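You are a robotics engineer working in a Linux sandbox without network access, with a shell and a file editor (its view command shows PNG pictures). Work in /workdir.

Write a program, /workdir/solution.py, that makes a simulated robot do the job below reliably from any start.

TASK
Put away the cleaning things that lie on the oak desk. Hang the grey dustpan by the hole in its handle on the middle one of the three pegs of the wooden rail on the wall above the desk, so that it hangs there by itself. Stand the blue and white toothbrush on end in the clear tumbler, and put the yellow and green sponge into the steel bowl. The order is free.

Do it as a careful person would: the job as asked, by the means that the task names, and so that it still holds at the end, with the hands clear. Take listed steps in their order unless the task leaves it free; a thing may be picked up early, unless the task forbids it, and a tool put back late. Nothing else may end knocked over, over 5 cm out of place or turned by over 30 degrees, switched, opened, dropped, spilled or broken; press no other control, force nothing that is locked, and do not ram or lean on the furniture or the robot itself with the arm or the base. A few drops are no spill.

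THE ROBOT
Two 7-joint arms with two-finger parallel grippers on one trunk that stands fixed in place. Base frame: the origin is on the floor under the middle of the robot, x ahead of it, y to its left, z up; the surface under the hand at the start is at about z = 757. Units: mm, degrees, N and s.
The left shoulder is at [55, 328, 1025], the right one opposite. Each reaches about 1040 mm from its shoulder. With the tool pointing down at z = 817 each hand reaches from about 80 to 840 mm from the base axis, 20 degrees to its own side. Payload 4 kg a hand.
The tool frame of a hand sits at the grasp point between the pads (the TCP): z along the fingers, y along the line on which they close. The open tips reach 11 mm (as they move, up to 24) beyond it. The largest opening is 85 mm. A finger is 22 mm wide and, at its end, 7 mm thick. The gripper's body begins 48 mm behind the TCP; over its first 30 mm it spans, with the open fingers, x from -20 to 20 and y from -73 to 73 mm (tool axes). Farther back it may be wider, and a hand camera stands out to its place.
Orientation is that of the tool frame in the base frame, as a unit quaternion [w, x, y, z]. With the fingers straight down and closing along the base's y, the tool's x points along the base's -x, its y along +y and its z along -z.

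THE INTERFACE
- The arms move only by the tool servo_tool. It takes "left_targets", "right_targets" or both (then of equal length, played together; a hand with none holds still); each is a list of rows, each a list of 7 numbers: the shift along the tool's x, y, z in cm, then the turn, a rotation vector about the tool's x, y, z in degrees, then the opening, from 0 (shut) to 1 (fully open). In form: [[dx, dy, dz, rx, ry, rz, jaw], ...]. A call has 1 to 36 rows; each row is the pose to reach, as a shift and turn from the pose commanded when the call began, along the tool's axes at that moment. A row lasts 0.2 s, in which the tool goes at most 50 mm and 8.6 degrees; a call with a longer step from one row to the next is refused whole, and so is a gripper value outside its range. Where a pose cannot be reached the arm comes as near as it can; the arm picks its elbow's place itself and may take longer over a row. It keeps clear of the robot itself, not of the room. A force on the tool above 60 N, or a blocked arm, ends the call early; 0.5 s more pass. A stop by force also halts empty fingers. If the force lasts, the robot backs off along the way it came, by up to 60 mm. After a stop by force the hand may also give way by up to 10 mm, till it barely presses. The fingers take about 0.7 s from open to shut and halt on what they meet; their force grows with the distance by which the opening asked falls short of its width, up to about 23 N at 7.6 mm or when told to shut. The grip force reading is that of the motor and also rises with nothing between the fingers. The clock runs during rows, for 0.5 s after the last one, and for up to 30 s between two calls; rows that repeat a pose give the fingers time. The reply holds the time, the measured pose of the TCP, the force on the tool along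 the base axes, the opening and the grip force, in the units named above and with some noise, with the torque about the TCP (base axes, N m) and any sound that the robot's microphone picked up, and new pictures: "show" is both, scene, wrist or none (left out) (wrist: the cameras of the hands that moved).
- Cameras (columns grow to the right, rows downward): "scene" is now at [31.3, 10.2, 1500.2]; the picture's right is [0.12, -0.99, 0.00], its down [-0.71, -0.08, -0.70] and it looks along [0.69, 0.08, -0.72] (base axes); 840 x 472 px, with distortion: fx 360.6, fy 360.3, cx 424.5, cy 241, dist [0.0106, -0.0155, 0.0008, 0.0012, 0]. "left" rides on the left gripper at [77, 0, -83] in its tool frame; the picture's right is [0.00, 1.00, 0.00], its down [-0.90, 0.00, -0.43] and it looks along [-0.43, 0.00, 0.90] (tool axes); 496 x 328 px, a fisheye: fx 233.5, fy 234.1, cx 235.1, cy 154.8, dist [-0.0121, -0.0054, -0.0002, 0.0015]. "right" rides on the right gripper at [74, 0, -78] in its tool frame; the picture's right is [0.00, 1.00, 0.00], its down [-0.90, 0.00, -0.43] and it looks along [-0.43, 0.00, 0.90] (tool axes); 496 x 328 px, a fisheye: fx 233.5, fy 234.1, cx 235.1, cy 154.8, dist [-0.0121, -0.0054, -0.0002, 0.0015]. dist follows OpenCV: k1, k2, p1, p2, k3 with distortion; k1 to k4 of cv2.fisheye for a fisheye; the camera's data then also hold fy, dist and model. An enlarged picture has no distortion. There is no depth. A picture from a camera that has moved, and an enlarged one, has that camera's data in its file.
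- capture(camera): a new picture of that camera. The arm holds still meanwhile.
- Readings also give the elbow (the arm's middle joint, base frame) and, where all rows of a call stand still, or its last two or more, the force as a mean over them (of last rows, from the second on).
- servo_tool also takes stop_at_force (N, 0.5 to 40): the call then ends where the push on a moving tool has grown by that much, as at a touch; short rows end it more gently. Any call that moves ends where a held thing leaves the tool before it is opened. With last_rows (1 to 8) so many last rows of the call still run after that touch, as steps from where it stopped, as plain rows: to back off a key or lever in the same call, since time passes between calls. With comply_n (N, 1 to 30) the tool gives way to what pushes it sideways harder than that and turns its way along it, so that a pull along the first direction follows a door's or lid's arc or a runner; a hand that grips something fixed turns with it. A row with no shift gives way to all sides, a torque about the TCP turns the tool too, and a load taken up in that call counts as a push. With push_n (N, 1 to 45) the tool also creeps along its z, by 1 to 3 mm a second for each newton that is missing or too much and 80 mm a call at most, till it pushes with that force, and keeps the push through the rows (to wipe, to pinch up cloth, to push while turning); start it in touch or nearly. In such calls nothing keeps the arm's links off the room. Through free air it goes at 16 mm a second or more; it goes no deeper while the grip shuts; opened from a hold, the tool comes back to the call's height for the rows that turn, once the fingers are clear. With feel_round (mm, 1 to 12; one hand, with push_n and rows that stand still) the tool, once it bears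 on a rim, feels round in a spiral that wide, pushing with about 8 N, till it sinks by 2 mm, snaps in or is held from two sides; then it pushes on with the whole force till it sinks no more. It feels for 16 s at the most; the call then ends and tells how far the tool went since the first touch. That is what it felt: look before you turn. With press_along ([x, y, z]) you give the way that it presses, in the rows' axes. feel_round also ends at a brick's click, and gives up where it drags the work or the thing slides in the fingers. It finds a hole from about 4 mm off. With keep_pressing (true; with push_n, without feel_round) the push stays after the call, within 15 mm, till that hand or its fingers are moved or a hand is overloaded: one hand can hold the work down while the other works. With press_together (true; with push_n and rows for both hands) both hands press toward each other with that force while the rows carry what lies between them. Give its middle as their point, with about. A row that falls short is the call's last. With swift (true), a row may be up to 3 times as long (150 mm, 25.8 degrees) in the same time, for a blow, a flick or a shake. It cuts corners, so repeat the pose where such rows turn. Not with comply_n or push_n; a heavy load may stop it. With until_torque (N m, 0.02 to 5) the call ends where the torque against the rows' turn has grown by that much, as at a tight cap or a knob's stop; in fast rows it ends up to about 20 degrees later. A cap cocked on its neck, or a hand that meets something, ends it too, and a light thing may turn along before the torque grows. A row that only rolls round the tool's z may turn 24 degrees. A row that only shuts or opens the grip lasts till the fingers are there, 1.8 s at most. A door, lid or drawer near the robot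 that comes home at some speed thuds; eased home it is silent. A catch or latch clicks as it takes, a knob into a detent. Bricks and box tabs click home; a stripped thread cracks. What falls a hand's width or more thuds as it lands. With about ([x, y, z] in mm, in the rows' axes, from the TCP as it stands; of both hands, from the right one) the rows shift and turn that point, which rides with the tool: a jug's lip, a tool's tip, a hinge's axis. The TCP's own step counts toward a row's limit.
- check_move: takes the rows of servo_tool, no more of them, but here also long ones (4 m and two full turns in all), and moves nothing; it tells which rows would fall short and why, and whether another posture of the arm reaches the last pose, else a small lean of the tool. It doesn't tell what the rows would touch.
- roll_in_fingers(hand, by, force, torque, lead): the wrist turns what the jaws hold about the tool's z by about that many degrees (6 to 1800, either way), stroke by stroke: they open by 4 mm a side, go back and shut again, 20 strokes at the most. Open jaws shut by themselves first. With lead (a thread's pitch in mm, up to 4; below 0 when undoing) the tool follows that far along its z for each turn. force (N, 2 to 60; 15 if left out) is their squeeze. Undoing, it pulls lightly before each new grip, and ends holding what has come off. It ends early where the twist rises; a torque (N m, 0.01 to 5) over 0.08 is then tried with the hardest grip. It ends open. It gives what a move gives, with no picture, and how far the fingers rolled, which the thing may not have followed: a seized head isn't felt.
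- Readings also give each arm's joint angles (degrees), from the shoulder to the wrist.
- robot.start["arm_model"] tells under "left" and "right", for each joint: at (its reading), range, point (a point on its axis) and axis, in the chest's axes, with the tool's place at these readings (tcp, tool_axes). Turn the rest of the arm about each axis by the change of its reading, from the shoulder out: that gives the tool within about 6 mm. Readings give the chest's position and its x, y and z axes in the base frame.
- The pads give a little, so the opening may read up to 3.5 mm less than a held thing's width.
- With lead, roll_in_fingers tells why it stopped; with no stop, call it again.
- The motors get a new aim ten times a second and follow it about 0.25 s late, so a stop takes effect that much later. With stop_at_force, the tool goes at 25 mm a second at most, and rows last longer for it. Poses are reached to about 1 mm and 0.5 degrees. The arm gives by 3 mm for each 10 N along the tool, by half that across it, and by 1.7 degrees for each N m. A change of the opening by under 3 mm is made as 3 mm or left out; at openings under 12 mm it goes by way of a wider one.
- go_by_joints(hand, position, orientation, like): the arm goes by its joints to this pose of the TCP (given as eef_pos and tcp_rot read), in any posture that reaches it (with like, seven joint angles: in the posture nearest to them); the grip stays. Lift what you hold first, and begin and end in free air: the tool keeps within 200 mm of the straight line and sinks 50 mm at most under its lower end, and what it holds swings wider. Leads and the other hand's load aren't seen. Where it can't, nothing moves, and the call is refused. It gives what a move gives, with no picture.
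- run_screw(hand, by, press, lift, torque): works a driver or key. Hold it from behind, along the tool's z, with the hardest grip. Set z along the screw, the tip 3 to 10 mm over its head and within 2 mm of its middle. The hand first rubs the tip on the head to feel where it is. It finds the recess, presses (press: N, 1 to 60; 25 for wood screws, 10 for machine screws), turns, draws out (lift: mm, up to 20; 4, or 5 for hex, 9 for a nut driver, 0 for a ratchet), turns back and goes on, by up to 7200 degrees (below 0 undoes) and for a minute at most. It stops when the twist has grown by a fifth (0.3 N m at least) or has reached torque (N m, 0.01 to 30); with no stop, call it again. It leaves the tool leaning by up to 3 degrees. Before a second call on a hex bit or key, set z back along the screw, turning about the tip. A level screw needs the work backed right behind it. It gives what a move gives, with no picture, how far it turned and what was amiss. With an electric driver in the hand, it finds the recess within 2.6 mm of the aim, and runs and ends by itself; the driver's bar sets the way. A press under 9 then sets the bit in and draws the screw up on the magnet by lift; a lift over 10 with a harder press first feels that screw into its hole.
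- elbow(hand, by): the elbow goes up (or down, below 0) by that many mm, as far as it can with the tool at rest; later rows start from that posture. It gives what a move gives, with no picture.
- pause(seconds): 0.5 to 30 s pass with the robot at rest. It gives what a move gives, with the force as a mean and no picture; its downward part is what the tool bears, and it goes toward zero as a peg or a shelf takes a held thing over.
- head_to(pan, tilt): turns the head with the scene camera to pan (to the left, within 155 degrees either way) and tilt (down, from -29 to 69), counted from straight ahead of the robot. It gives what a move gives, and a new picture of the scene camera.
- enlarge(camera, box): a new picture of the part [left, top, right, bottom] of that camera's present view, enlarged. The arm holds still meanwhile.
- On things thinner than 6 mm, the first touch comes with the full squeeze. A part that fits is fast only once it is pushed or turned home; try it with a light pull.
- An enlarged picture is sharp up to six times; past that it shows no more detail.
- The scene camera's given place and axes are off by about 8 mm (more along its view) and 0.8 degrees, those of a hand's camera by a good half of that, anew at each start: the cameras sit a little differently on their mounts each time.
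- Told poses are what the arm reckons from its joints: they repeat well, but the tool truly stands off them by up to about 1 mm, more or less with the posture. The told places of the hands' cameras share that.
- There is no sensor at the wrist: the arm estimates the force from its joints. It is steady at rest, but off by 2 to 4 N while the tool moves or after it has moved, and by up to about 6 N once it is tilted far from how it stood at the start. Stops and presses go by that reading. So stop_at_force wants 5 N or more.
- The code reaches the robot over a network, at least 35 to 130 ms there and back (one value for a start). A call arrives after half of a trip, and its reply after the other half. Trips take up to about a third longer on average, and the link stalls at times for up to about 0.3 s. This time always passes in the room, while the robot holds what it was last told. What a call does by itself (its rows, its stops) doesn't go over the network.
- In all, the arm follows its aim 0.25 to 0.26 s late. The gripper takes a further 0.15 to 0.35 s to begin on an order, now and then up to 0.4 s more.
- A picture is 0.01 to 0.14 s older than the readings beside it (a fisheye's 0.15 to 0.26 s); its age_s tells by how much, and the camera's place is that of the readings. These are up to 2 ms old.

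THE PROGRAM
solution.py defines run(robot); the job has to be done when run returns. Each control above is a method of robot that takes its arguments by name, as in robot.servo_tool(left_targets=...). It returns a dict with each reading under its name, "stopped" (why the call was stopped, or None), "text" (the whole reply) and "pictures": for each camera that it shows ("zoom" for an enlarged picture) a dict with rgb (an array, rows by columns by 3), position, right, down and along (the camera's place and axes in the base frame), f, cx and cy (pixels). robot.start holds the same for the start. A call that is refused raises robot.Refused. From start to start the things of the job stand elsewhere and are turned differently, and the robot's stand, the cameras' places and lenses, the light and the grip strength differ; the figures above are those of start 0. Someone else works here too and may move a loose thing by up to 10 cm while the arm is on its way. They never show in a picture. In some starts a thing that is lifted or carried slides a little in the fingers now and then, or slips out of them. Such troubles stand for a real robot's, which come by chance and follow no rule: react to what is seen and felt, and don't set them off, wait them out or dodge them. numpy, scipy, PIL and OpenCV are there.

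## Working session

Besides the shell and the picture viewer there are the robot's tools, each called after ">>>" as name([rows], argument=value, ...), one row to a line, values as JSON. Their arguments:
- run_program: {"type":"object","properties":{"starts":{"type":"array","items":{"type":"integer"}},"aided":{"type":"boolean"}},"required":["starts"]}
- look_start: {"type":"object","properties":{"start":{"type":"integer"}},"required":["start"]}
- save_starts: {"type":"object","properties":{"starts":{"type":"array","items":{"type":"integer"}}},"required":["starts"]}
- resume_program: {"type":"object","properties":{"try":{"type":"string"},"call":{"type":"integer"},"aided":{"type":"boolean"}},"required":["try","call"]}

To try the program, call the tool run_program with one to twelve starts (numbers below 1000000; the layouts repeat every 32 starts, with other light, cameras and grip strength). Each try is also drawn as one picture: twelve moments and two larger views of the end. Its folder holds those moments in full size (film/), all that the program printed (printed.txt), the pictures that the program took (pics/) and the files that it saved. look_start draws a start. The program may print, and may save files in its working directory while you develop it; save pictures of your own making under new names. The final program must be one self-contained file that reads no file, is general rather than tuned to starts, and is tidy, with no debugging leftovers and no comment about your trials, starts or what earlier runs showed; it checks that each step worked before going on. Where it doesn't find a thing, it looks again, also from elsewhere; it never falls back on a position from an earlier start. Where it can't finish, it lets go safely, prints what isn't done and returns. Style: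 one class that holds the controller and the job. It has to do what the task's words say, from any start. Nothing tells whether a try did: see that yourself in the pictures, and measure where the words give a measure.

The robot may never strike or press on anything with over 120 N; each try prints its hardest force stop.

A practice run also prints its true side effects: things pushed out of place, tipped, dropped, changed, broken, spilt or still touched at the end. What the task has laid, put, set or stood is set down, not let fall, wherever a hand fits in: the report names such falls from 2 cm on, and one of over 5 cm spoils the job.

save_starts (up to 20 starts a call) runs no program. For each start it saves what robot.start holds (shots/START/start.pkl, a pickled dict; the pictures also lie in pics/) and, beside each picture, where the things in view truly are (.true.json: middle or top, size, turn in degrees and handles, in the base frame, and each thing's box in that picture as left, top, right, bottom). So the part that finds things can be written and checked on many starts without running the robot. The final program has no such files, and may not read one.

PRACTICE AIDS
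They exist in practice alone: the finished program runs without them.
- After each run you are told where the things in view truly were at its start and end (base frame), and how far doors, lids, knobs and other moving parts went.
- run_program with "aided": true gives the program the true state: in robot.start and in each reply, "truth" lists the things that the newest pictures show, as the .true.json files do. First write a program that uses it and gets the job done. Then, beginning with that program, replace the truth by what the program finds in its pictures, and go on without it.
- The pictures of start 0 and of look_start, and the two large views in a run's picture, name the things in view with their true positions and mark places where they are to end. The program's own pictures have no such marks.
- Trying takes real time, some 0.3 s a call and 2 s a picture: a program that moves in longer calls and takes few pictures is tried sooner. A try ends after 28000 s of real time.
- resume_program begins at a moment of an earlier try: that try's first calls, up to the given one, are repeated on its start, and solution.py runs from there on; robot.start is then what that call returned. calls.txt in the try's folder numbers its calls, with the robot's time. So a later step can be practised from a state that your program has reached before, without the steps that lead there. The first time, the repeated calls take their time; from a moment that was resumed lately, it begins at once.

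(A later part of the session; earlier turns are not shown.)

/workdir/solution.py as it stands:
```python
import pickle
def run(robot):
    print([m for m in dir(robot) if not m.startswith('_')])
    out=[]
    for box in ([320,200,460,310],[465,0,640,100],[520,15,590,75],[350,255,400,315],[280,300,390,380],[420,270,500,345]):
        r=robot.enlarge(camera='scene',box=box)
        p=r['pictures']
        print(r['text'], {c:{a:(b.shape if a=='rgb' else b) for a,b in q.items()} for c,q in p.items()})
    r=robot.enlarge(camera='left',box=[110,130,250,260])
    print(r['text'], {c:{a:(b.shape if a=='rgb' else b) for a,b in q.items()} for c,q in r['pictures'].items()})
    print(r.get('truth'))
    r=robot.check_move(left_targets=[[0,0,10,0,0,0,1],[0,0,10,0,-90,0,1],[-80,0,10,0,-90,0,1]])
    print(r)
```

>>> run_program(starts=[0], aided=true)

```text
start 0: the program ran to its end; ended at 0 s after 8 calls; force stops 0; side effects: none; picture: runs/004_start0/film.png
truly, at the start (base frame, mm): dustpan middle [642.0, 200.0, 789.0], turned 0.0 degrees; middle peg top [932.0, -150.0, 1226.0], turned -90.0 degrees; toothbrush middle [396.0, 265.0, 765.0], turned 118.0 degrees; tumbler middle [489.0, -1.0, 803.0], turned -45.0 degrees; sponge middle [369.0, 46.0, 773.0]; steel mixing bowl middle [350.0, -230.0, 807.0], turned -90.0 degrees; surface spray bottle trigger middle [437.0, -401.0, 982.0], turned to -0.0 degrees (shut 0.0, open 20.0); soap dispenser pump middle [299.0, -425.0, 915.0], slid to -0.0 (shut 0.0, open 13.0); surface spray bottle middle [450.0, -435.0, 892.0], turned -70.0 degrees; soap dispenser middle [290.0, -430.0, 825.0], turned -150.0 degrees; tail comb middle [295.0, 430.0, 759.0], turned -82.0 degrees; comb middle [280.0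, 180.0, 759.0], turned -96.0 degrees
truly, at the end (base frame, mm): dustpan middle [642.0, 200.0, 789.0], turned 0.0 degrees; middle peg top [932.0, -150.0, 1226.0], turned -90.0 degrees; toothbrush middle [396.0, 265.0, 765.0], turned 118.0 degrees; tumbler middle [489.0, -1.0, 803.0], turned -45.0 degrees; sponge middle [369.0, 46.0, 773.0]; steel mixing bowl middle [350.0, -230.0, 807.0], turned -90.0 degrees; surface spray bottle trigger middle [437.0, -401.0, 982.0], turned to -0.0 degrees (shut 0.0, open 20.0); soap dispenser pump middle [299.0, -425.0, 915.0], slid to -0.0 (shut 0.0, open 13.0); surface spray bottle middle [450.0, -435.0, 892.0], turned -70.0 degrees; soap dispenser middle [290.0, -430.0, 825.0], turned -150.0 degrees; tail comb middle [295.0, 430.0, 759.0], turned -82.0 degrees; comb middle [280.0, 180.0, 759.0], turned -96.0 degrees
truly, parts that move: surface spray bottle trigger turns from 0 (shut) to 20 (open) degrees: -0 at the start, -0 to -0 on the way, -0 at the end; soap dispenser pump slides from 0 (shut) to 13 (open) mm: -0 at the start, -0 to -0 on the way, -0 at the end
, 25.0, 4.0], 'yaw': -82.0, 'tilt': 0, 'foot_top_z': [757.0, 761.0]}, {'name': 'comb', 'centre': [280.0, 180.0, 759.0], 'size': [175.0, 40.0, 4.0], 'yaw': -96.0, 'tilt': 0, 'foot_top_z': [757.0, 761.0]}]
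{'stopped': None, 'text': 'left hand would fall short: row 2, 3 (row 2: joint 4 at its end (1 is at the shoulder); short by 2.0 mm and 44.0 degrees; no clear posture reaches the last pose from here)', 'left hand would fall short': 'row 2, 3 (row 2: joint 4 at its end (1 is at the shoulder); short by 2.0 mm and 44.0 degrees; no clear posture reaches the last pose from here)', 'truth': [{'name': 'dustpan', 'centre': [642.0, 200.0, 789.0], 'size': [343.0, 245.0, 64.0], 'yaw': 0.0, 'tilt': 0, 'foot_top_z': [757.0, 821.0], 'handles': [[523.0, 200.0, 806.0]]}, {'name': 'middle peg', 'top': [932.0, -150.0, 1226.0], 'size': [12.0, 68.0], 'yaw': -90.0}, {'name': 'toothbrush', 'centre': [396.0, 265.0, 765.0], 'size': [190.0, 15.0, 17.0], 'yaw': 118.0, 'tilt': 0, 'foot_top_z': [757.0, 774.0], 'handles': [[414.0, 232.0, 761.0]]}, {'name': 'tumbler', 'centre': [489.0, -1.0, 803.0], 'size': [80.0, 78.0, 92.0], 'yaw': -45.0, 'tilt': 0, 'foot_top_z': [757.0, 849.0]}, {'name': 'sponge', 'centre': [369.0, 46.0, 773.0], 'corners': [[398.0, 1.0, 774.0], [399.0, 90.0, 786.0], [340.0, 91.0, 760.0], [339.0, 2.0, 760.0]], 'top_z': 789.0}, {'name': 'steel mixing bowl', 'centre': [350.0, -230.0, 807.0], 'size': [240.0, 236.0, 100.0], 'yaw': -90.0, 'tilt': 0, 'foot_top_z': [757.0, 857.0]}, {'name': 'surface spray bottle trigger', 'centre': [437.0, -401.0, 982.0], 'handles': [[435.0, -394.0, 977.0]], 'moves': 'turns', 'axis': [-0.94, -0.34, 0.0], 'pivot': [439.0, -404.0, 1005.0], 'now': -0.0, 'shut_open': [0.0, 20.0]}, {'name': 'soap dispenser pump', 'centre': [299.0, -425.0, 915.0], 'handles': [[290.0, -430.0, 922.0]], 'moves': 'slides', 'axis': [0.0, 0.0, -1.0], 'now': -0.0, 'shut_open': [0.0, 13.0]}, {'name': 'surface spray bottle', 'centre': [450.0, -435.0, 892.0], 'size': [111.0, 58.0, 270.0],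 'yaw': -70.0, 'tilt': 0, 'foot_top_z': [757.0, 1027.0]}, {'name': 'soap dispenser', 'centre': [290.0, -430.0, 825.0], 'size': [78.0, 50.0, 137.0], 'yaw': -150.0, 'tilt': 0, 'foot_top_z': [757.0, 894.0]}, {'name': 'tail comb', 'centre': [295.0, 430.0, 759.0], 'size': [210.0, 25.0, 4.0], 'yaw': -82.0, 'tilt': 0, 'foot_top_z': [757.0, 761.0]}, {'name': 'comb', 'centre': [280.0, 180.0, 759.0], 'size': [175.0, 40.0, 4.0], 'yaw': -96.0, 'tilt': 0, 'foot_top_z': [757.0, 761.0]}], 'pictures': {}}
```

```bash
cd /workdir; ls -R runs/004_start0; cat runs/004_start0/calls.txt; cut -c1-700 runs/004_start0/printed.txt | head -20
```

```text
runs/004_start0:
calls.txt
film
film.png
pics
printed.txt
solution.py

runs/004_start0/film:
00_0s.png
01_0s.png
02_0s.png
03_0s.png
04_0s.png
05_0s.png
06_0s.png
07_0s.png
08_0s.png
09_0s.png
10_0s.png
11_0s.png

runs/004_start0/pics:
000_left.json
000_left.png
000_right.json
000_right.png
000_scene.json
000_scene.png
001_zoom.json
001_zoom.png
002_zoom.json
002_zoom.png
003_zoom.json
003_zoom.png
004_zoom.json
004_zoom.png
005_zoom.json
005_zoom.png
006_zoom.json
006_zoom.png
007_zoom.json
007_zoom.png
1 0.0 s enlarge
2 0.1 s enlarge
3 0.2 s enlarge
4 0.2 s enlarge
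5 0.3 s enlarge
6 0.3 s enlarge
7 0.4 s enlarge
8 0.5 s check_move
['Refused', 'start']
4.31 times; it has an f, cx and cy of its own {'zoom': {'position': array([  31.4,   10.2, 1500.2]), 'right': array([ 0.1156, -0.9933,  0.    ]), 'down': array([-0.7121, -0.0829, -0.6971]), 'along': array([ 0.6925,  0.0806, -0.7169]), 'f': 1554.6, 'cx': 568.8, 'cy': 176.9, 'age_s': 0.022, 'rgb': (475, 840, 3)}}
4.70 times; it has an f, cx and cy of its own {'zoom': {'position': array([  31.4,   10.2, 1500.2]), 'right': array([ 0.1156, -0.9933,  0.    ]), 'down': array([-0.7121, -0.0829, -0.6971]), 'along': array([ 0.6925,  0.0806, -0.7169]), 'f': 1696.5, 'cx': -181.6, 'cy': 1137.2, 'age_s': 0.026, 'rgb': (475, 840, 3)}}
7.88 times; it has an f, cx and cy of its own {'zoom': {'position': array([  31.4,   10.2, 1500.2]), 'right': array([ 0.1156, -0.9933,  0.    ]), 'down': array([-0.7121, -0.0829, -0.6971]), 'along': array([ 0.6925,  0.0806, -0.7169]), 'f': 2840.4, 'cx': -605.0, 'cy': 1781.3, 'age_s': 0.043, 'rgb': (475, 840, 3)}}
7.91 times; it has an f, cx and cy of its own {'zoom': {'position': array([  31.4,   10.2, 1500.2]), 'right': array([ 0.1156, -0.9933,  0.    ]), 'down': array([-0.7121, -0.0829, -0.6971]), 'along': array([ 0.6925,  0.0806, -0.7169]), 'f': 2852.6, 'cx': 811.7, 'cy': -111.0, 'age_s': 0.047, 'rgb': (475, 840, 3)}}
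5.94 times; it has an f, cx and cy of its own {'zoom': {'position': array([  31.4,   10.2, 1500.2]), 'right': array([ 0.1156, -0.9933,  0.    ]), 'down': array([-0.7121, -0.0829, -0.6971]), 'along': array([ 0.6925,  0.0806, -0.7169]), 'f': 2142.6, 'cx': 951.6, 'cy': -350.4, 'age_s': 0.03, 'rgb': (475, 840, 3)}}
6.33 times; it has an f, cx and cy of its own {'zoom': {'position': array([  31.4,   10.2, 1500.2]), 'right': array([ 0.1156, -0.9933,  0.    ]), 'down': array([-0.7121, -0.0829, -0.6971]), 'along': array([ 0.6925,  0.0806, -0.7169]), 'f': 2282.7, 'cx': 195.7, 'cy': -183.7, 'age_s': 0.024, 'rgb': (475, 840, 3)}}
2.95 times; it has an f, cx and cy of its own {'zoom': {'position': array([ 297.2,  335.4, 1211.9]), 'right': array([3.e-04, 1.e+00, 2.e-04]), 'down': array([ 9.025e-01, -4.000e-04,  4.306e-01]), 'along': array([ 4.306e-01,  1.000e-04, -9.025e-01]), 'f': 689.1, 'cx': 448.3, 'cy': 100.6, 'age_s': 0.23, 'rgb': (496, 496, 3)}}
[{'name': 'dustpan', 'centre': [642.0, 200.0, 789.0], 'size': [343.0, 245.0, 64.0], 'yaw': 0.0, 'tilt': 0, 'foot_top_z': [757.0, 821.0], 'handles': [[523.0, 200.0, 806.0]]}, {'name': 'middle peg', 'top': [932.0, -150.0, 1226.0], 'size': [12.0, 68.0], 'yaw': -90.0}, {'name': 'toothbrush', 'centre': [396.0, 265.0, 765.0], 'size': [190.0, 15.0, 17.0], 'yaw': 118.0, 'tilt': 0, 'foot_top_z': [757.0, 774.0], 'handles': [[414.0, 232.0, 761.0]]}, {'name': 'tumbler', 'centre': [489.0, -1.0, 803.0], 'size': [80.0, 78.0, 92.0], 'yaw': -45.0, 'tilt': 0, 'foot_top_z': [757.0, 849.0]}, {'name': 'sponge', 'centre': [369.0, 46.0, 773.0], 'corners': [[398.0, 1.0, 774.0], [399.0, 90.0, 786.0], [340.0, 91.0, 7
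{'stopped': None, 'text': 'left hand would fall short: row 2, 3 (row 2: joint 4 at its end (1 is at the shoulder); short by 2.0 mm and 44.0 degrees; no clear posture reaches the last pose from here)', 'left hand would fall short': 'row 2, 3 (row 2: joint 4 at its end (1 is at the shoulder); short by 2.0 mm and 44.0 degrees; no clear posture reaches the last pose from here)', 'truth': [{'name': 'dustpan', 'centre': [642.0, 200.0, 789.0], 'size': [343.0, 245.0, 64.0], 'yaw': 0.0, 'tilt': 0, 'foot_top_z': [757.0, 821.0], 'handles': [[523.0, 200.0, 806.0]]}, {'name': 'middle peg', 'top': [932.0, -150.0, 1226.0], 'size': [12.0, 68.0], 'yaw': -90.0}, {'name': 'toothbrush', 'centre': [396.0, 265.0,
```

```bash
cd /workdir; cat > dev/mont.py <<'E'
import sys,cv2,numpy as np
def mont(files,cols,out,w=None,gain=1.0):
    ims=[cv2.imread(f) if isinstance(f,str) else f for f in files]
    if w: ims=[cv2.resize(i,(w,int(i.shape[0]*w/i.shape[1])),interpolation=cv2.INTER_AREA if w<i.shape[1] else cv2.INTER_CUBIC) for i in ims]
    H=max(i.shape[0] for i in ims);W=max(i.shape[1] for i in ims)
    rows=(len(ims)+cols-1)//cols
    M=np.zeros((rows*H,cols*W,3),np.uint8)
    for k,i in enumerate(ims):
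        r,c=divmod(k,cols); M[r*H:r*H+i.shape[0],c*W:c*W+i.shape[1]]=np.clip(i.astype(float)*gain,0,255)
    cv2.imwrite(out,M)
if __name__=='__main__':
    mont(sys.argv[4:],int(sys.argv[1]),'/workdir/dev/v.png',int(sys.argv[2]) or None,float(sys.argv[3]))
E
python3 dev/mont.py 2 0 1.4 runs/004_start0/pics/00[1-6]_zoom.png
```

```text
(no output)
```

View /workdir/dev/v.png

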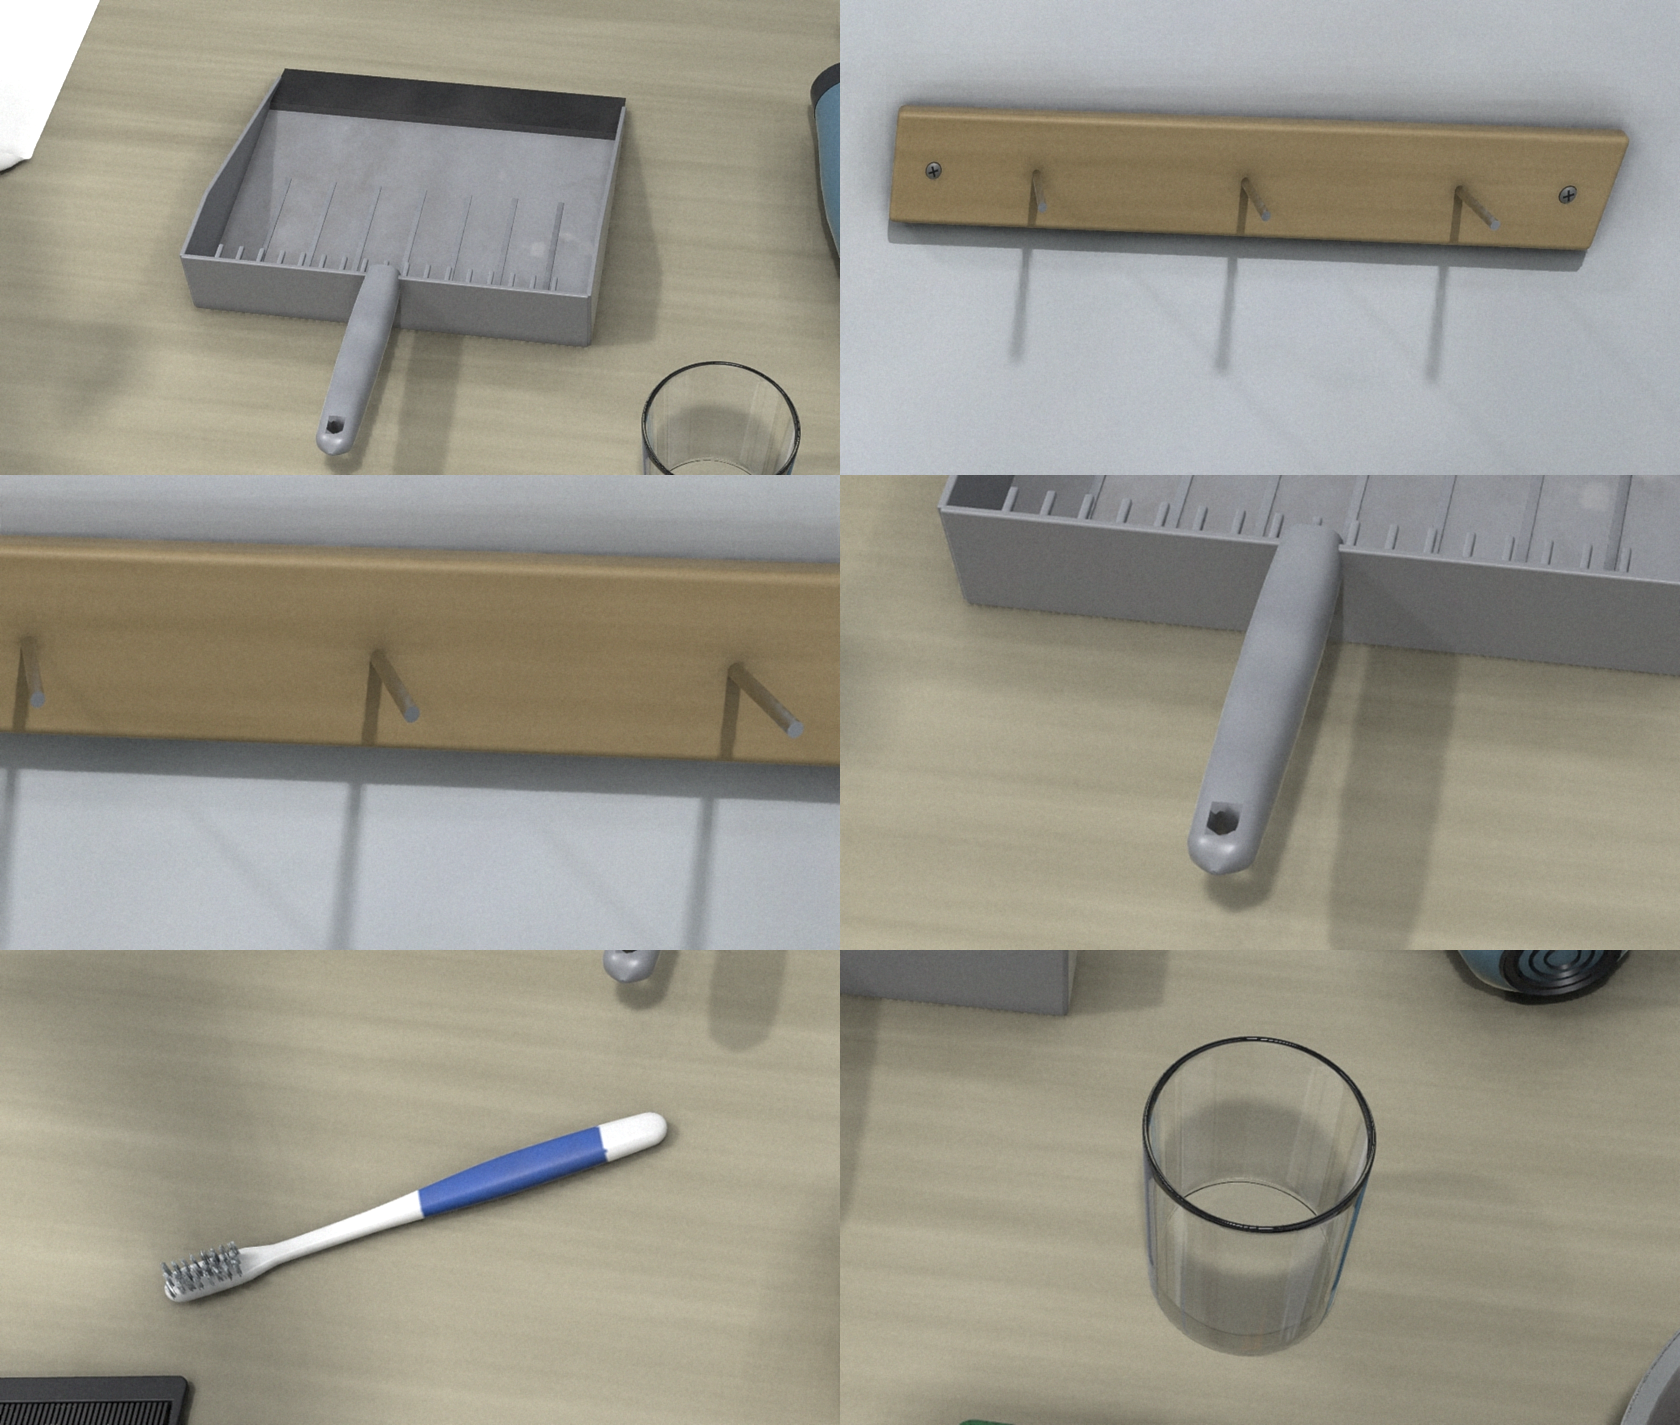

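View /workdir/runs/004_start0/film.png

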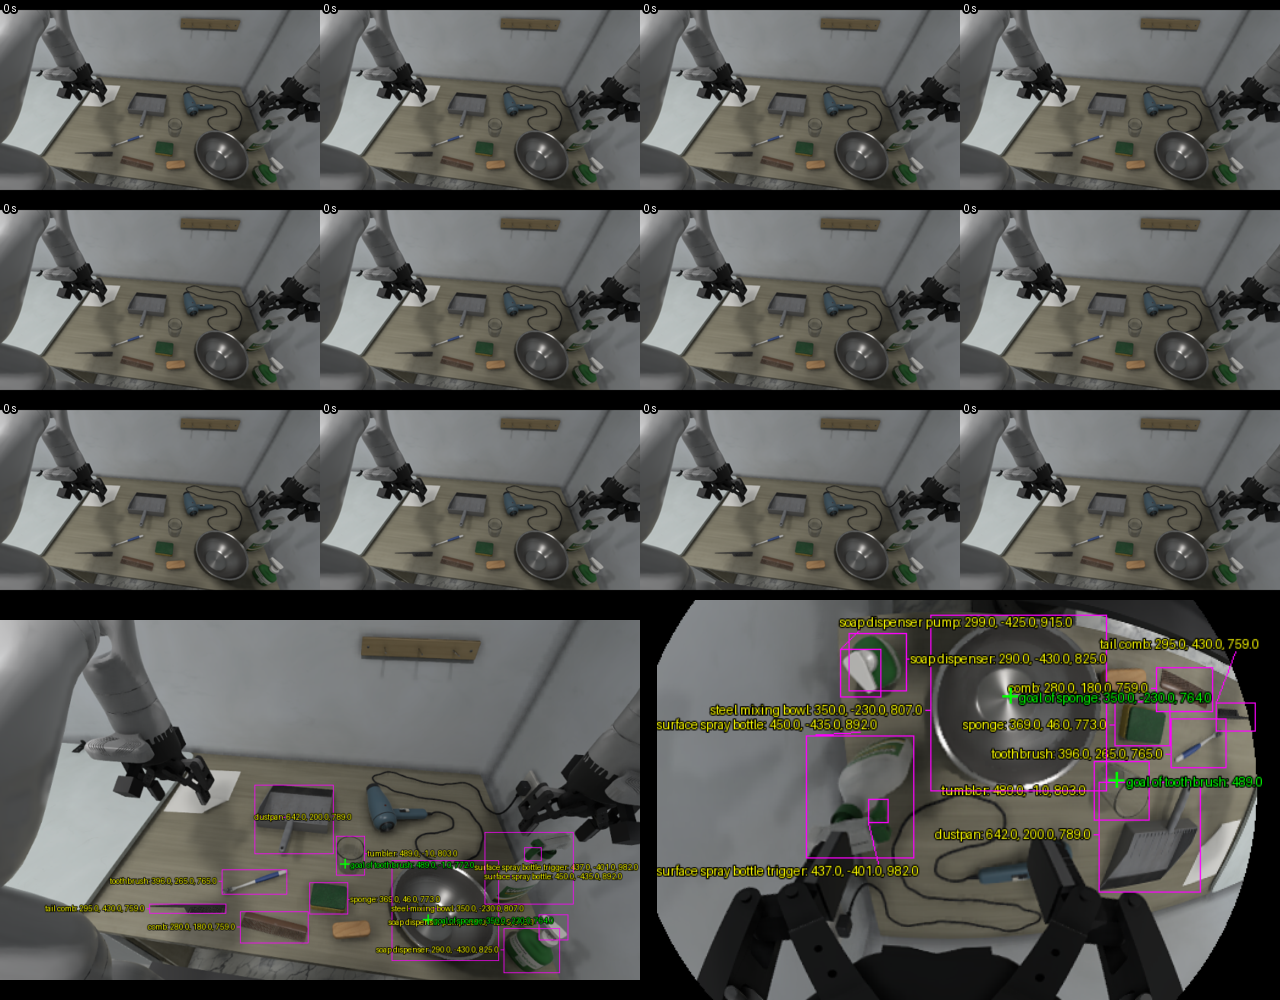

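```bash
cd /workdir; cat > dev/kin.py <<'E'
import numpy as np, pickle
from scipy.spatial.transform import Rotation as Rot
def rot(axis,deg):
    a=np.asarray(axis,float); return Rot.from_rotvec(a/np.linalg.norm(a)*np.radians(deg)).as_matrix()
class Arm:
    def __init__(s,start,side):
        m=start['arm_model'][side]; c=np.array(start['chest position']); A=np.array(start['chest axes']).T
        s.at=np.array(m['at']); s.lim=np.array(m['range']); s.pt=np.array(m['point'])@A.T+c
        s.ax=np.array(m['axis'])@A.T; s.ax/=np.linalg.norm(s.ax,axis=1)[:,None]
        s.tcp=A@np.array(m['tcp'])+c; s.R=A@np.array(m['tool_axes']).T
    def fk(s,q):
        R=np.eye(3);t=np.zeros(3);P=[];Ax=[]
        for i in range(7):
            P.append(R@s.pt[i]+t);Ax.append(R@s.ax[i])
            r=rot(s.ax[i],q[i]-s.at[i]); t=t+R@(s.pt[i]-r@s.pt[i]); R=R@r
        return R@s.tcp+t,R@s.R,np.array(P),np.array(Ax)
    def ik(s,p,R,q0,it=100,pref=None):
        q=np.array(q0,float)
        for k in range(it):
            t,Q,P,Ax=s.fk(q)
            e=np.r_[p-t,300*Rot.from_matrix(R@Q.T).as_rotvec()]
            J=np.vstack([np.cross(Ax,t-P).T,300*Ax.T])
            Ji=J.T@np.linalg.inv(J@J.T+100*np.eye(6))
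            d=Ji@e
            if pref is not None and k<it-10: d+=(np.eye(7)-Ji@J)@np.radians(np.array(pref)-q)*0.3
            d*=min(1,0.3/max(abs(d).max(),1e-9))
            q=np.clip(q+np.degrees(d),s.lim[:,0],s.lim[:,1])
        return q,np.linalg.norm(e)
if __name__=='__main__':
    np.set_printoptions(precision=1,suppress=True,linewidth=150)
    st=pickle.load(open('/workdir/shots/0/start.pkl','rb'))
    for side in ('left','right'):
        a=Arm(st,side)
        for q in ([0]*7,[0,30,0,90,0,60,0],[30,30,0,90,0,60,0],[0,30,0,90,0,60,30],[0,30,30,90,0,60,0],[0,30,0,90,30,60,0]):
            t,R,P,Ax=a.fk(q); print(side,q,t,R.T.round(2).tolist(),P[3],P[5])
        print(a.fk([0]*7)[2],a.fk([0]*7)[3])
    seen=set()
    for i in range(32):
        st=pickle.load(open(f'/workdir/shots/{i}/start.pkl','rb'))
        print(i,np.round(st['left_joint angles']),np.round(st['right_joint angles']))
E
python3 dev/kin.py
```

```text
left [0, 0, 0, 0, 0, 0, 0] [  60.2  328.7 2069.4] [[-1.0, -0.0, 0.0], [0.0, -1.0, 0.0], [0.0, 0.0, 1.0]] [  60.2  335.3 1445.6] [  60.2  328.8 1759.9]
left [0, 30, 0, 90, 0, 60, 0] [542.7 328.6 922.6] [[1.0, 0.0, -0.0], [0.0, -1.0, 0.0], [-0.0, -0.0, -1.0]] [ 270.6  335.3 1389.2] [ 542.8  328.8 1232.1]
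left [30, 30, 0, 90, 0, 60, 0] [477.4  87.5 922.6] [[0.87, -0.5, -0.0], [-0.5, -0.87, 0.0], [-0.0, 0.0, -1.0]] [ 245.1  229.3 1389.2] [ 477.6   87.6 1232.1]
left [0, 30, 0, 90, 0, 60, 30] [542.7 328.6 922.6] [[0.87, -0.5, -0.0], [-0.5, -0.87, 0.0], [-0.0, -0.0, -1.0]] [ 270.6  335.3 1389.2] [ 542.8  328.8 1232.1]
left [0, 30, 30, 90, 0, 60, 0] [494.  564.9 950.7] [[0.9, 0.43, 0.06], [0.43, -0.87, -0.25], [-0.06, 0.25, -0.97]] [ 273.3  336.2 1387.6] [ 511.9  487.7 1249.9]
left [0, 30, 0, 90, 30, 60, 0] [560.6 462.7 953.5] [[0.97, -0.25, -0.06], [-0.25, -0.87, -0.43], [0.06, 0.43, -0.9]] [ 270.6  335.3 1389.2] [ 542.8  328.8 1232. ]
[[  60.1  329.9  896.5]
 [  60.1  335.2 1024.9]
 [  60.1  341.7 1235.3]
 [  60.2  335.3 1445.6]
 [  60.1  328.9 1654. ]
 [  60.2  328.8 1759.9]
 [  60.2  328.7 1927.3]] [[ 0.  0. -1.]
 [ 0.  1.  0.]
 [ 0.  0.  1.]
 [-0.  1. -0.]
 [ 0.  0.  1.]
 [-0.  1.  0.]
 [ 0.  0.  1.]]
right [0, 0, 0, 0, 0, 0, 0] [  60.1 -328.7 2069.5] [[-1.0, -0.0, -0.0], [0.0, -1.0, -0.0], [-0.0, -0.0, 1.0]] [  60.1 -335.4 1445.7] [  60.1 -328.9 1760. ]
right [0, 30, 0, 90, 0, 60, 0] [ 542.7 -328.7  922.7] [[1.0, 0.0, 0.0], [0.0, -1.0, 0.0], [0.0, -0.0, -1.0]] [ 270.5 -335.4 1389.3] [ 542.7 -328.9 1232.2]
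right [30, 30, 0, 90, 0, 60, 0] [477.4 -87.6 922.7] [[0.87, 0.5, 0.0], [0.5, -0.87, 0.0], [0.0, -0.0, -1.0]] [ 245.  -229.5 1389.3] [ 477.5  -87.7 1232.2]
right [0, 30, 0, 90, 0, 60, 30] [ 542.7 -328.7  922.7] [[0.87, 0.5, -0.0], [0.5, -0.87, 0.0], [0.0, -0.0, -1.0]] [ 270.5 -335.4 1389.3] [ 542.7 -328.9 1232.2]
right [0, 30, 30, 90, 0, 60, 0] [ 494.  -565.   950.8] [[0.9, -0.43, 0.06], [-0.43, -0.87, 0.25], [-0.06, -0.25, -0.97]] [ 273.3 -336.3 1387.7] [ 511.9 -487.8 1250. ]
right [0, 30, 0, 90, 30, 60, 0] [ 560.6 -462.8  953.6] [[0.97, 0.25, -0.06], [0.25, -0.87, 0.43], [0.06, -0.43, -0.9]] [ 270.5 -335.4 1389.3] [ 542.7 -328.9 1232.1]
[[  60.1 -330.1  896.5]
 [  60.1 -335.4 1024.9]
 [  60.1 -341.8 1235.3]
 [  60.1 -335.4 1445.7]
 [  60.1 -329.  1654.1]
 [  60.1 -328.9 1760. ]
 [  60.1 -328.7 1927.5]] [[ 0.  0.  1.]
 [ 0.  1.  0.]
 [-0. -0. -1.]
 [-0.  1. -0.]
 [ 0.  0. -1.]
 [-0.  1.  0.]
 [ 0.  0. -1.]]
0 [-107.  -15.  -83.   90.  -15.   92. -156.] [-108.  -18.  -80.   90.  -18.   93. -153.]
1 [-108.  -20.  -78.   90.  -19.   94. -151.] [ 81.  -7.  74.  93.   7.  89. 173.]
2 [ -63.   37. -112.   90.   35.  103.  135.] [  37.   23.   61.   72.  -20.   96. -160.]
3 [-108.  -20.  -78.   90.  -19.   94. -150.] [ 81.  -7.  74.  93.   7.  89. 173.]
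4 [ -70.   26. -102.   90.   25.   95.  149.] [  37.   23.   61.   72.  -20.   96. -160.]
5 [-108.  -19.  -79.   90.  -19.   94. -151.] [105. -28.  70.  93.  26.  97. 146.]
6 [-109.  -21.  -77.   90.  -20.   94. -149.] [  37.   23.   61.   72.  -20.   96. -160.]
7 [-108.  -20.  -78.   90.  -19.   94. -150.] [ 81.  -7.  74.  93.   7.  89. 173.]
8 [ -70.   26. -102.   90.   25.   95.  150.] [  37.   23.   61.   72.  -20.   96. -160.]
9 [-108.  -18.  -80.   90.  -18.   93. -152.] [ 81.  -7.  74.  93.   7.  89. 173.]
10 [-110.  -22.  -77.   90.  -21.   95. -148.] [-108.  -18.  -80.   90.  -18.   93. -153.]
11 [-108.  -19.  -79.   90.  -19.   94. -151.] [  37.   23.   61.   72.  -20.   96. -160.]
12 [  36.   23.   59.   72.  -19.   95. -161.] [-108.  -19.  -79.   90.  -19.   94. -152.]
13 [104. -27.  70.  93.  26.  96. 148.] [ 81.  -7.  74.  93.   7.  89. 173.]
14 [-108.  -19.  -79.   90.  -19.   94. -151.] [  37.   23.   61.   72.  -20.   96. -160.]
15 [-108.  -19.  -79.   90.  -19.   94. -151.] [  37.   23.   61.   72.  -21.   96. -160.]
16 [-110.  -22.  -76.   90.  -21.   95. -148.] [-108.  -19.  -79.   90.  -18.   94. -152.]
17 [-108.  -19.  -79.   90.  -18.   94. -152.] [-108.  -18.  -80.   90.  -18.   93. -153.]
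18 [ -70.   26. -102.   90.   25.   95.  149.] [  37.   23.   61.   72.  -20.   96. -160.]
19 [108. -32.  67.  93.  30.  99. 141.] [-108.  -19.  -79.   90.  -18.   93. -152.]
20 [-108.  -19.  -79.   90.  -19.   94. -151.] [  37.   23.   61.   72.  -20.   96. -160.]
21 [-110.  -22.  -77.   90.  -21.   95. -148.] [-108.  -18.  -80.   90.  -18.   93. -153.]
22 [-108.  -19.  -79.   90.  -19.   94. -151.] [-108.  -18.  -80.   90.  -18.   93. -153.]
23 [-109.  -22.  -77.   90.  -21.   95. -148.] [ 81.  -7.  74.  93.   7.  89. 173.]
24 [-108.  -20.  -78.   90.  -19.   94. -150.] [ 81.  -7.  74.  93.   7.  89. 173.]
25 [-107.  -15.  -83.   90.  -15.   92. -156.] [-108.  -18.  -80.   90.  -18.   93. -153.]
26 [-108.  -19.  -79.   90.  -19.   94. -151.] [-108.  -18.  -80.   90.  -18.   93. -153.]
27 [-109.  -20.  -78.   90.  -20.   94. -150.] [-108.  -19.  -79.   90.  -18.   94. -152.]
28 [-110.  -22.  -77.   90.  -21.   95. -148.] [ 81.  -7.  74.  93.   7.  89. 173.]
29 [ -70.   26. -102.   90.   25.   95.  149.] [  37.   23.   61.   72.  -20.   96. -160.]
30 [113. -38.  63.  93.  34. 104. 134.] [105. -28.  70.  93.  26.  97. 146.]
31 [ -69.   27. -103.   90.   26.   96.  148.] [ 81.  -7.  74.  93.   7.  89. 173.]
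```

```bash
cd /workdir; cat > dev/base.py <<'E'
import numpy as np, cv2, pickle
from scipy.spatial.transform import Rotation as Rot
np.set_printoptions(precision=1,suppress=True,linewidth=170)
def unit(v):
    v=np.asarray(v,float); return v/np.linalg.norm(v)
def rot(axis,deg): return Rot.from_rotvec(unit(axis)*np.radians(deg)).as_matrix()
def frame(z,x):
    z=unit(z); x=unit(np.asarray(x,float)-np.dot(x,z)*z); return np.column_stack([x,np.cross(z,x),z])
def down(yaw): return frame([0,0,-1],[np.cos(np.radians(yaw)),np.sin(np.radians(yaw)),0])
class Dev:
    def __init__(s,robot):
        s.robot=robot; s.s=dict(robot.start); s.jaw={h:min(1,s.s[h+'_width']/85) for h in('left','right')}; s.log=[]
        s.model=s.s.get('arm_model')
    def call(s,name,**k):
        r=getattr(s.robot,name)(**k); s.s.update(r); return r
    def pose(s,h):
        w,x,y,z=s.s[h+'_tcp_rot']; return np.array(s.s[h+'_eef_pos'],float),Rot.from_quat([x,y,z,w]).as_matrix()
    def say(s,h,tag=''):
        p,R=s.pose(h); print(tag,'t',s.s['time_s'],p,'x',R[:,0].round(2).tolist(),'z',R[:,2].round(2).tolist(),'q',np.round(s.s[h+'_joint angles']),'w',s.s[h+'_width'],s.s[h+'_grasp_force'],'F',s.s[h+'_wrist_force'],s.s[h+'_moment'],s.s['stopped'])
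    def truth(s,name):
        for t in s.s.get('truth',[]):
            if t['name']==name: return t
    def move(s,h,p=None,R=None,jaw=None,v=30,w=6,hold=0,**k):
        p0,R0=s.pose(h); p=p0 if p is None else np.array(p,float); R=R0 if R is None else R
        if jaw is not None: s.jaw[h]=jaw
        d=R0.T@(p-p0); rv=np.degrees(Rot.from_matrix(R0.T@R).as_rotvec())
        n=max(1,int(np.ceil(max(np.linalg.norm(d)/v,np.linalg.norm(rv)/w))))
        m=min(n,34)
        rows=[[*(d*i/n/10),*(rv*i/n),s.jaw[h]] for i in range(1,m+1)]
        rows+= [rows[-1]]*hold
        r=s.call('servo_tool',**{h+'_targets':[[float(x) for x in q] for q in rows]},**k)
        if m<n and not r['stopped']: return s.move(h,p,R,None,v,w,hold,**k)
        return r
    def grip(s,h,jaw):
        s.jaw[h]=jaw; return s.call('servo_tool',**{h+'_targets':[[0,0,0,0,0,0,jaw]]})
    def joints(s,h,p,R,like=None):
        x,y,z,w=Rot.from_matrix(R).as_quat()
        k={} if like is None else {'like':[float(a) for a in like]}
        return s.call('go_by_joints',hand=h,position=[float(a) for a in p],orientation=[float(a) for a in(w,x,y,z)],**k)
    def cap(s,c): return s.call('capture',camera=c)['pictures'][c]
    def zoom(s,c,box): return s.call('enlarge',camera=c,box=[int(b) for b in box])['pictures']['zoom']
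def project(c,P):
    d=(np.asarray(P,float)-c['position'])@np.array([c['right'],c['down'],c['along']]).T
    x,y,z=d[...,0],d[...,1],d[...,2]
    if c.get('model')=='fisheye':
        r=np.hypot(x,y)+1e-9;t=np.arctan2(r,z);k=c['dist'];td=t*(1+k[0]*t**2+k[1]*t**4+k[2]*t**6+k[3]*t**8);u,v=x*td/r,y*td/r
    else:
        u,v=x/z,y/z
        if 'dist' in c:
            k1,k2,p1,p2,k3=c['dist'];r2=u*u+v*v;g=1+k1*r2+k2*r2**2+k3*r2**3
            u,v=u*g+2*p1*u*v+p2*(r2+2*u*u),v*g+p1*(r2+2*v*v)+2*p2*u*v
    return np.stack([c['f']*u+c['cx'],c.get('fy',c['f'])*v+c['cy']],-1)
def ray(c,uv):
    uv=np.asarray(uv,float);sh=uv.shape[:-1]
    K=np.array([[c['f'],0,c['cx']],[0,c.get('fy',c['f']),c['cy']],[0,0,1]]);p=uv.reshape(-1,1,2)
    if c.get('model')=='fisheye': n=cv2.fisheye.undistortPoints(p,K,np.array(c['dist'],float))
    else: n=cv2.undistortPoints(p,K,np.array(c.get('dist',np.zeros(5)),float))
    n=np.c_[n.reshape(-1,2),np.ones(len(n))]@np.array([c['right'],c['down'],c['along']])
    return (n/np.linalg.norm(n,axis=1)[:,None]).reshape(*sh,3)
def onz(c,uv,z):
    r=ray(c,uv); return c['position']+r*((z-c['position'][2])/r[...,2])[...,None]
def tri(cs,uvs):
    A=np.zeros((3,3));b=np.zeros(3);L=[]
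    for c,uv in zip(cs,uvs):
        r=ray(c,uv);M=np.eye(3)-np.outer(r,r);A+=M;b+=M@c['position'];L.append((M,np.array(c['position'])))
    p=np.linalg.solve(A,b); return p,np.array([np.linalg.norm(M@(p-o)) for M,o in L])
def load(path):
    import json
    c=json.load(open(path[:-4]+'.json'));c={k:(np.array(v) if isinstance(v,list) else v) for k,v in c.items()};c['rgb']=cv2.imread(path)[...,::-1].copy();return c
def around(c,P,r):
    u,v=project(c,P);H,W=c['rgb'].shape[:2];u=np.clip(u,r,W-r);v=np.clip(v,r,H-r);return [u-r,v-r,u+r,v+r]
E
cat > dev/t1.py <<'E'
def run(robot):
    d=Dev(robot)
    d.joints('right',[600,-150,1200],frame([1,0,-0.3],[0,0,1]),[15,-10,0,120,0,-10,0]); d.say('right')
    peg=np.array([932,-150,1222.])
    for p,z in (([800,-150,1150],[1,0,0]),([860,-150,1140],[1,0,0]),([860,-230,1150],[1,0.6,0]),([860,-70,1150],[1,-0.3,0]),([860,-150,1260],[1,0,-0.3])):
        d.move('right',p,frame(z,[0,0,1])); d.say('right')
        c=d.cap('right'); d.zoom('right',around(c,peg,60))
    d.move('right',[600,-250,1200],frame([1,0,-0.3],[0,0,1])); d.say('right')
    d.joints('left',[520,200,1000],down(180),[-15,20,0,90,0,60,165]); d.say('left')
    for p,R in (([540,200,950],down(180)),([560,200,860],down(180)),([500,260,850],frame([0,-1,-0.6],[0,0,1])),):
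        if p[1]==260: d.move('left',[500,300,950],down(270))
        d.move('left',p,R); d.say('left')
        c=d.cap('left'); d.zoom('left',around(c,[500,200,810],90))
    d.cap('scene')
E
cat dev/base.py dev/t1.py > solution.py
```

```text
(no output)
```

>>> run_program(starts=[0], aided=true)

```text
start 0: the program ran to its end; ended at 51 s after 29 calls; force stops 0; side effects: none; picture: runs/005_start0/film.png
truly, at the start (base frame, mm): dustpan middle [642.0, 200.0, 789.0], turned 0.0 degrees; middle peg top [932.0, -150.0, 1226.0], turned -90.0 degrees; toothbrush middle [396.0, 265.0, 765.0], turned 118.0 degrees; tumbler middle [489.0, -1.0, 803.0], turned -45.0 degrees; sponge middle [369.0, 46.0, 773.0]; steel mixing bowl middle [350.0, -230.0, 807.0], turned -90.0 degrees; surface spray bottle trigger middle [437.0, -401.0, 982.0], turned to -0.0 degrees (shut 0.0, open 20.0); soap dispenser pump middle [299.0, -425.0, 915.0], slid to -0.0 (shut 0.0, open 13.0); surface spray bottle middle [450.0, -435.0, 892.0], turned -70.0 degrees; soap dispenser middle [290.0, -430.0, 825.0], turned -150.0 degrees; tail comb middle [295.0, 430.0, 759.0], turned -82.0 degrees; comb middle [280.0, 180.0, 759.0], turned -96.0 degrees
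truly, at the end (base frame, mm): dustpan middle [736.0, 215.0, 789.0], turned -5.0 degrees; middle peg top [932.0, -150.0, 1226.0], turned -90.0 degrees; toothbrush middle [396.0, 265.0, 765.0], turned 118.0 degrees; tumbler middle [489.0, -1.0, 803.0], turned -45.0 degrees; sponge middle [369.0, 46.0, 773.0]; steel mixing bowl middle [350.0, -230.0, 807.0], turned -90.0 degrees; comb middle [280.0, 180.0, 759.0], turned -96.0 degrees; tail comb middle [295.0, 430.0, 759.0], turned -82.0 degrees; surface spray bottle trigger middle [437.0, -401.0, 982.0], turned to -0.0 degrees (shut 0.0, open 20.0); nail brush middle [290.0, -20.0, 774.0], turned -78.0 degrees; paper towel middle [751.0, 581.0, 758.0], its own corners [[624.0, 684.0, 757.0], [699.0, 534.0, 769.0], [876.0, 476.0, 757.0], [864.0, 696.0, 757.0]], 98% lying open; surface spray bottle middle [450.0, -435.0, 892.0], turned -70.0 degrees; hair dryer middle [731.0, -162.0, 795.0], turned 15.0 degrees; hair dryer plug middle [750.0, -538.0, 897.0], turned -180.0 degrees; soap dispenser pump middle [299.0, -425.0, 915.0], slid to -0.0 (shut 0.0, open 13.0)
truly, parts that move: surface spray bottle trigger turns from 0 (shut) to 20 (open) degrees: -0 at the start, -0 to -0 on the way, -0 at the end; soap dispenser pump slides from 0 (shut) to 13 (open) mm: -0 at the start, -0 to -0 on the way, -0 at the end; hair dryer switch slides from 0 (shut) to 20 (open) mm: -0 at the start, -0 to -0 on the way, -0 at the end
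 t 11.5 [ 600.  -150.6 1200. ] x [0.29, -0.0, 0.96] z [0.96, 0.0, -0.29] q [ 31.   4.  -6. 116. -77. -36.  62.] w 85.3 0.2 F [2.9, -0.6, 0.3] [0.02, -0.12, 0.04] None
 t 13.4 [ 800.  -150.1 1151.7] x [-0.0, 0.0, 1.0] z [1.0, -0.01, -0.0] q [ 23.  35.   0.  99. -31. -48.  22.] w 85.3 0.1 F [3.7, -1.1, -1.1] [-0.09, -0.61, 0.0] None
 t 14.7 [ 859.8 -149.9 1138.9] x [-0.01, -0.0, 1.0] z [1.0, 0.0, 0.01] q [ 20.  42.   1.  88. -29. -44.  21.] w 85.3 0.1 F [2.5, -2.1, -1.0] [-0.17, -0.59, 0.25] None
 t 17.7 [ 856.9 -201.6 1152. ] x [0.01, 0.02, 1.0] z [0.88, 0.47, -0.02] q [-27.  49. -45.  85.  41. -28.  -2.] w 85.3 0.1 F [4.3, -3.1, -2.0] [0.02, -0.64, 0.65] stopped in row 6 (right hand): the arm was blocked; the commanded pose is now the measured one
 t 20.5 [ 859.6  -70.3 1149.9] x [0.0, -0.0, 1.0] z [0.96, -0.29, -0.0] q [ 30.  52. -11.  64. -66. -61.  61.] w 85.3 0.0 F [3.4, -1.0, -1.2] [0.03, -0.63, -0.02] None
 t 22.5 [ 860.2 -149.4 1260.6] x [0.29, 0.0, 0.96] z [0.96, -0.0, -0.29] q [  5.  35. -30.  63. -98. -33. 109.] w 85.3 0.1 F [3.1, -1.1, -1.3] [-0.04, -0.32, 0.03] None
 t 25.4 [ 600.  -250.6 1198.2] x [0.28, 0.0, 0.96] z [0.96, 0.0, -0.28] q [ -8.  -2. -25. 122. -51. -21.  43.] w 85.3 0.0 F [3.4, -0.7, 0.4] [0.06, -0.11, 0.06] None
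 t 41.9 [520.  200.  999.6] x [-1.0, -0.0, 0.0] z [-0.0, 0.0, -1.0] q [  4.  27. -18.  82.   8.  73. 157.] w 85.3 0.1 F [0.6, 0.1, 1.7] [-0.12, 0.13, -0.08] None
 t 42.8 [540.3 199.4 950.2] x [-1.0, 0.01, 0.0] z [0.0, 0.0, -1.0] q [  4.  32. -17.  84.  10.  66. 157.] w 85.3 0.0 F [0.0, 0.2, 0.1] [-0.11, 0.04, 0.03] None
 t 44.2 [559.7 200.3 860.3] x [-1.0, -0.0, -0.01] z [0.01, -0.01, -1.0] q [  4.  40. -16.  87.  13.  54. 155.] w 85.3 0.2 F [0.6, 1.1, 2.2] [-0.18, 0.11, 0.05] None
 t 50.5 [500.3 259.8 850.2] x [-0.01, -0.52, 0.86] z [0.0, -0.86, -0.52] q [-33.  53. -14.  99. -47.  66. 147.] w 85.3 0.0 F [0.3, 0.6, -0.4] [-0.14, -0.12, -0.06] None
```

```bash
cd /workdir; ls runs/005_start0/pics/*.png | xargs -n1 basename | tr '\n' ' '; python3 dev/mont.py 4 0 1.5 $(ls runs/005_start0/pics/*.png | tail -n +4 | head -16); cat runs/005_start0/calls.txt | tr '\n' ';'
```

```text
000_left.png 000_right.png 000_scene.png 004_right.png 005_zoom.png 007_right.png 008_zoom.png 011_right.png 012_zoom.png 014_right.png 015_zoom.png 017_right.png 018_zoom.png 024_left.png 025_zoom.png 027_left.png 028_zoom.png 032_left.png 033_zoom.png 034_scene.png 1 11.5 s go_by_joints;2 13.4 s servo_tool;3 13.5 s capture;4 13.5 s enlarge;5 14.7 s servo_tool;6 14.7 s capture;7 14.8 s enlarge;8 17.7 s servo_tool;9 17.8 s capture;10 17.8 s enlarge;11 20.5 s servo_tool;12 20.6 s capture;13 20.6 s enlarge;14 22.5 s servo_tool;15 22.6 s capture;16 22.6 s enlarge;17 25.4 s servo_tool;18 41.9 s go_by_joints;19 42.8 s servo_tool;20 42.8 s capture;21 42.9 s enlarge;22 44.2 s servo_tool;23 44.3 s capture;24 44.4 s enlarge;25 47.9 s servo_tool;26 50.5 s servo_tool;27 50.5 s capture;28 50.6 s enlarge;29 50.6 s capture;
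```

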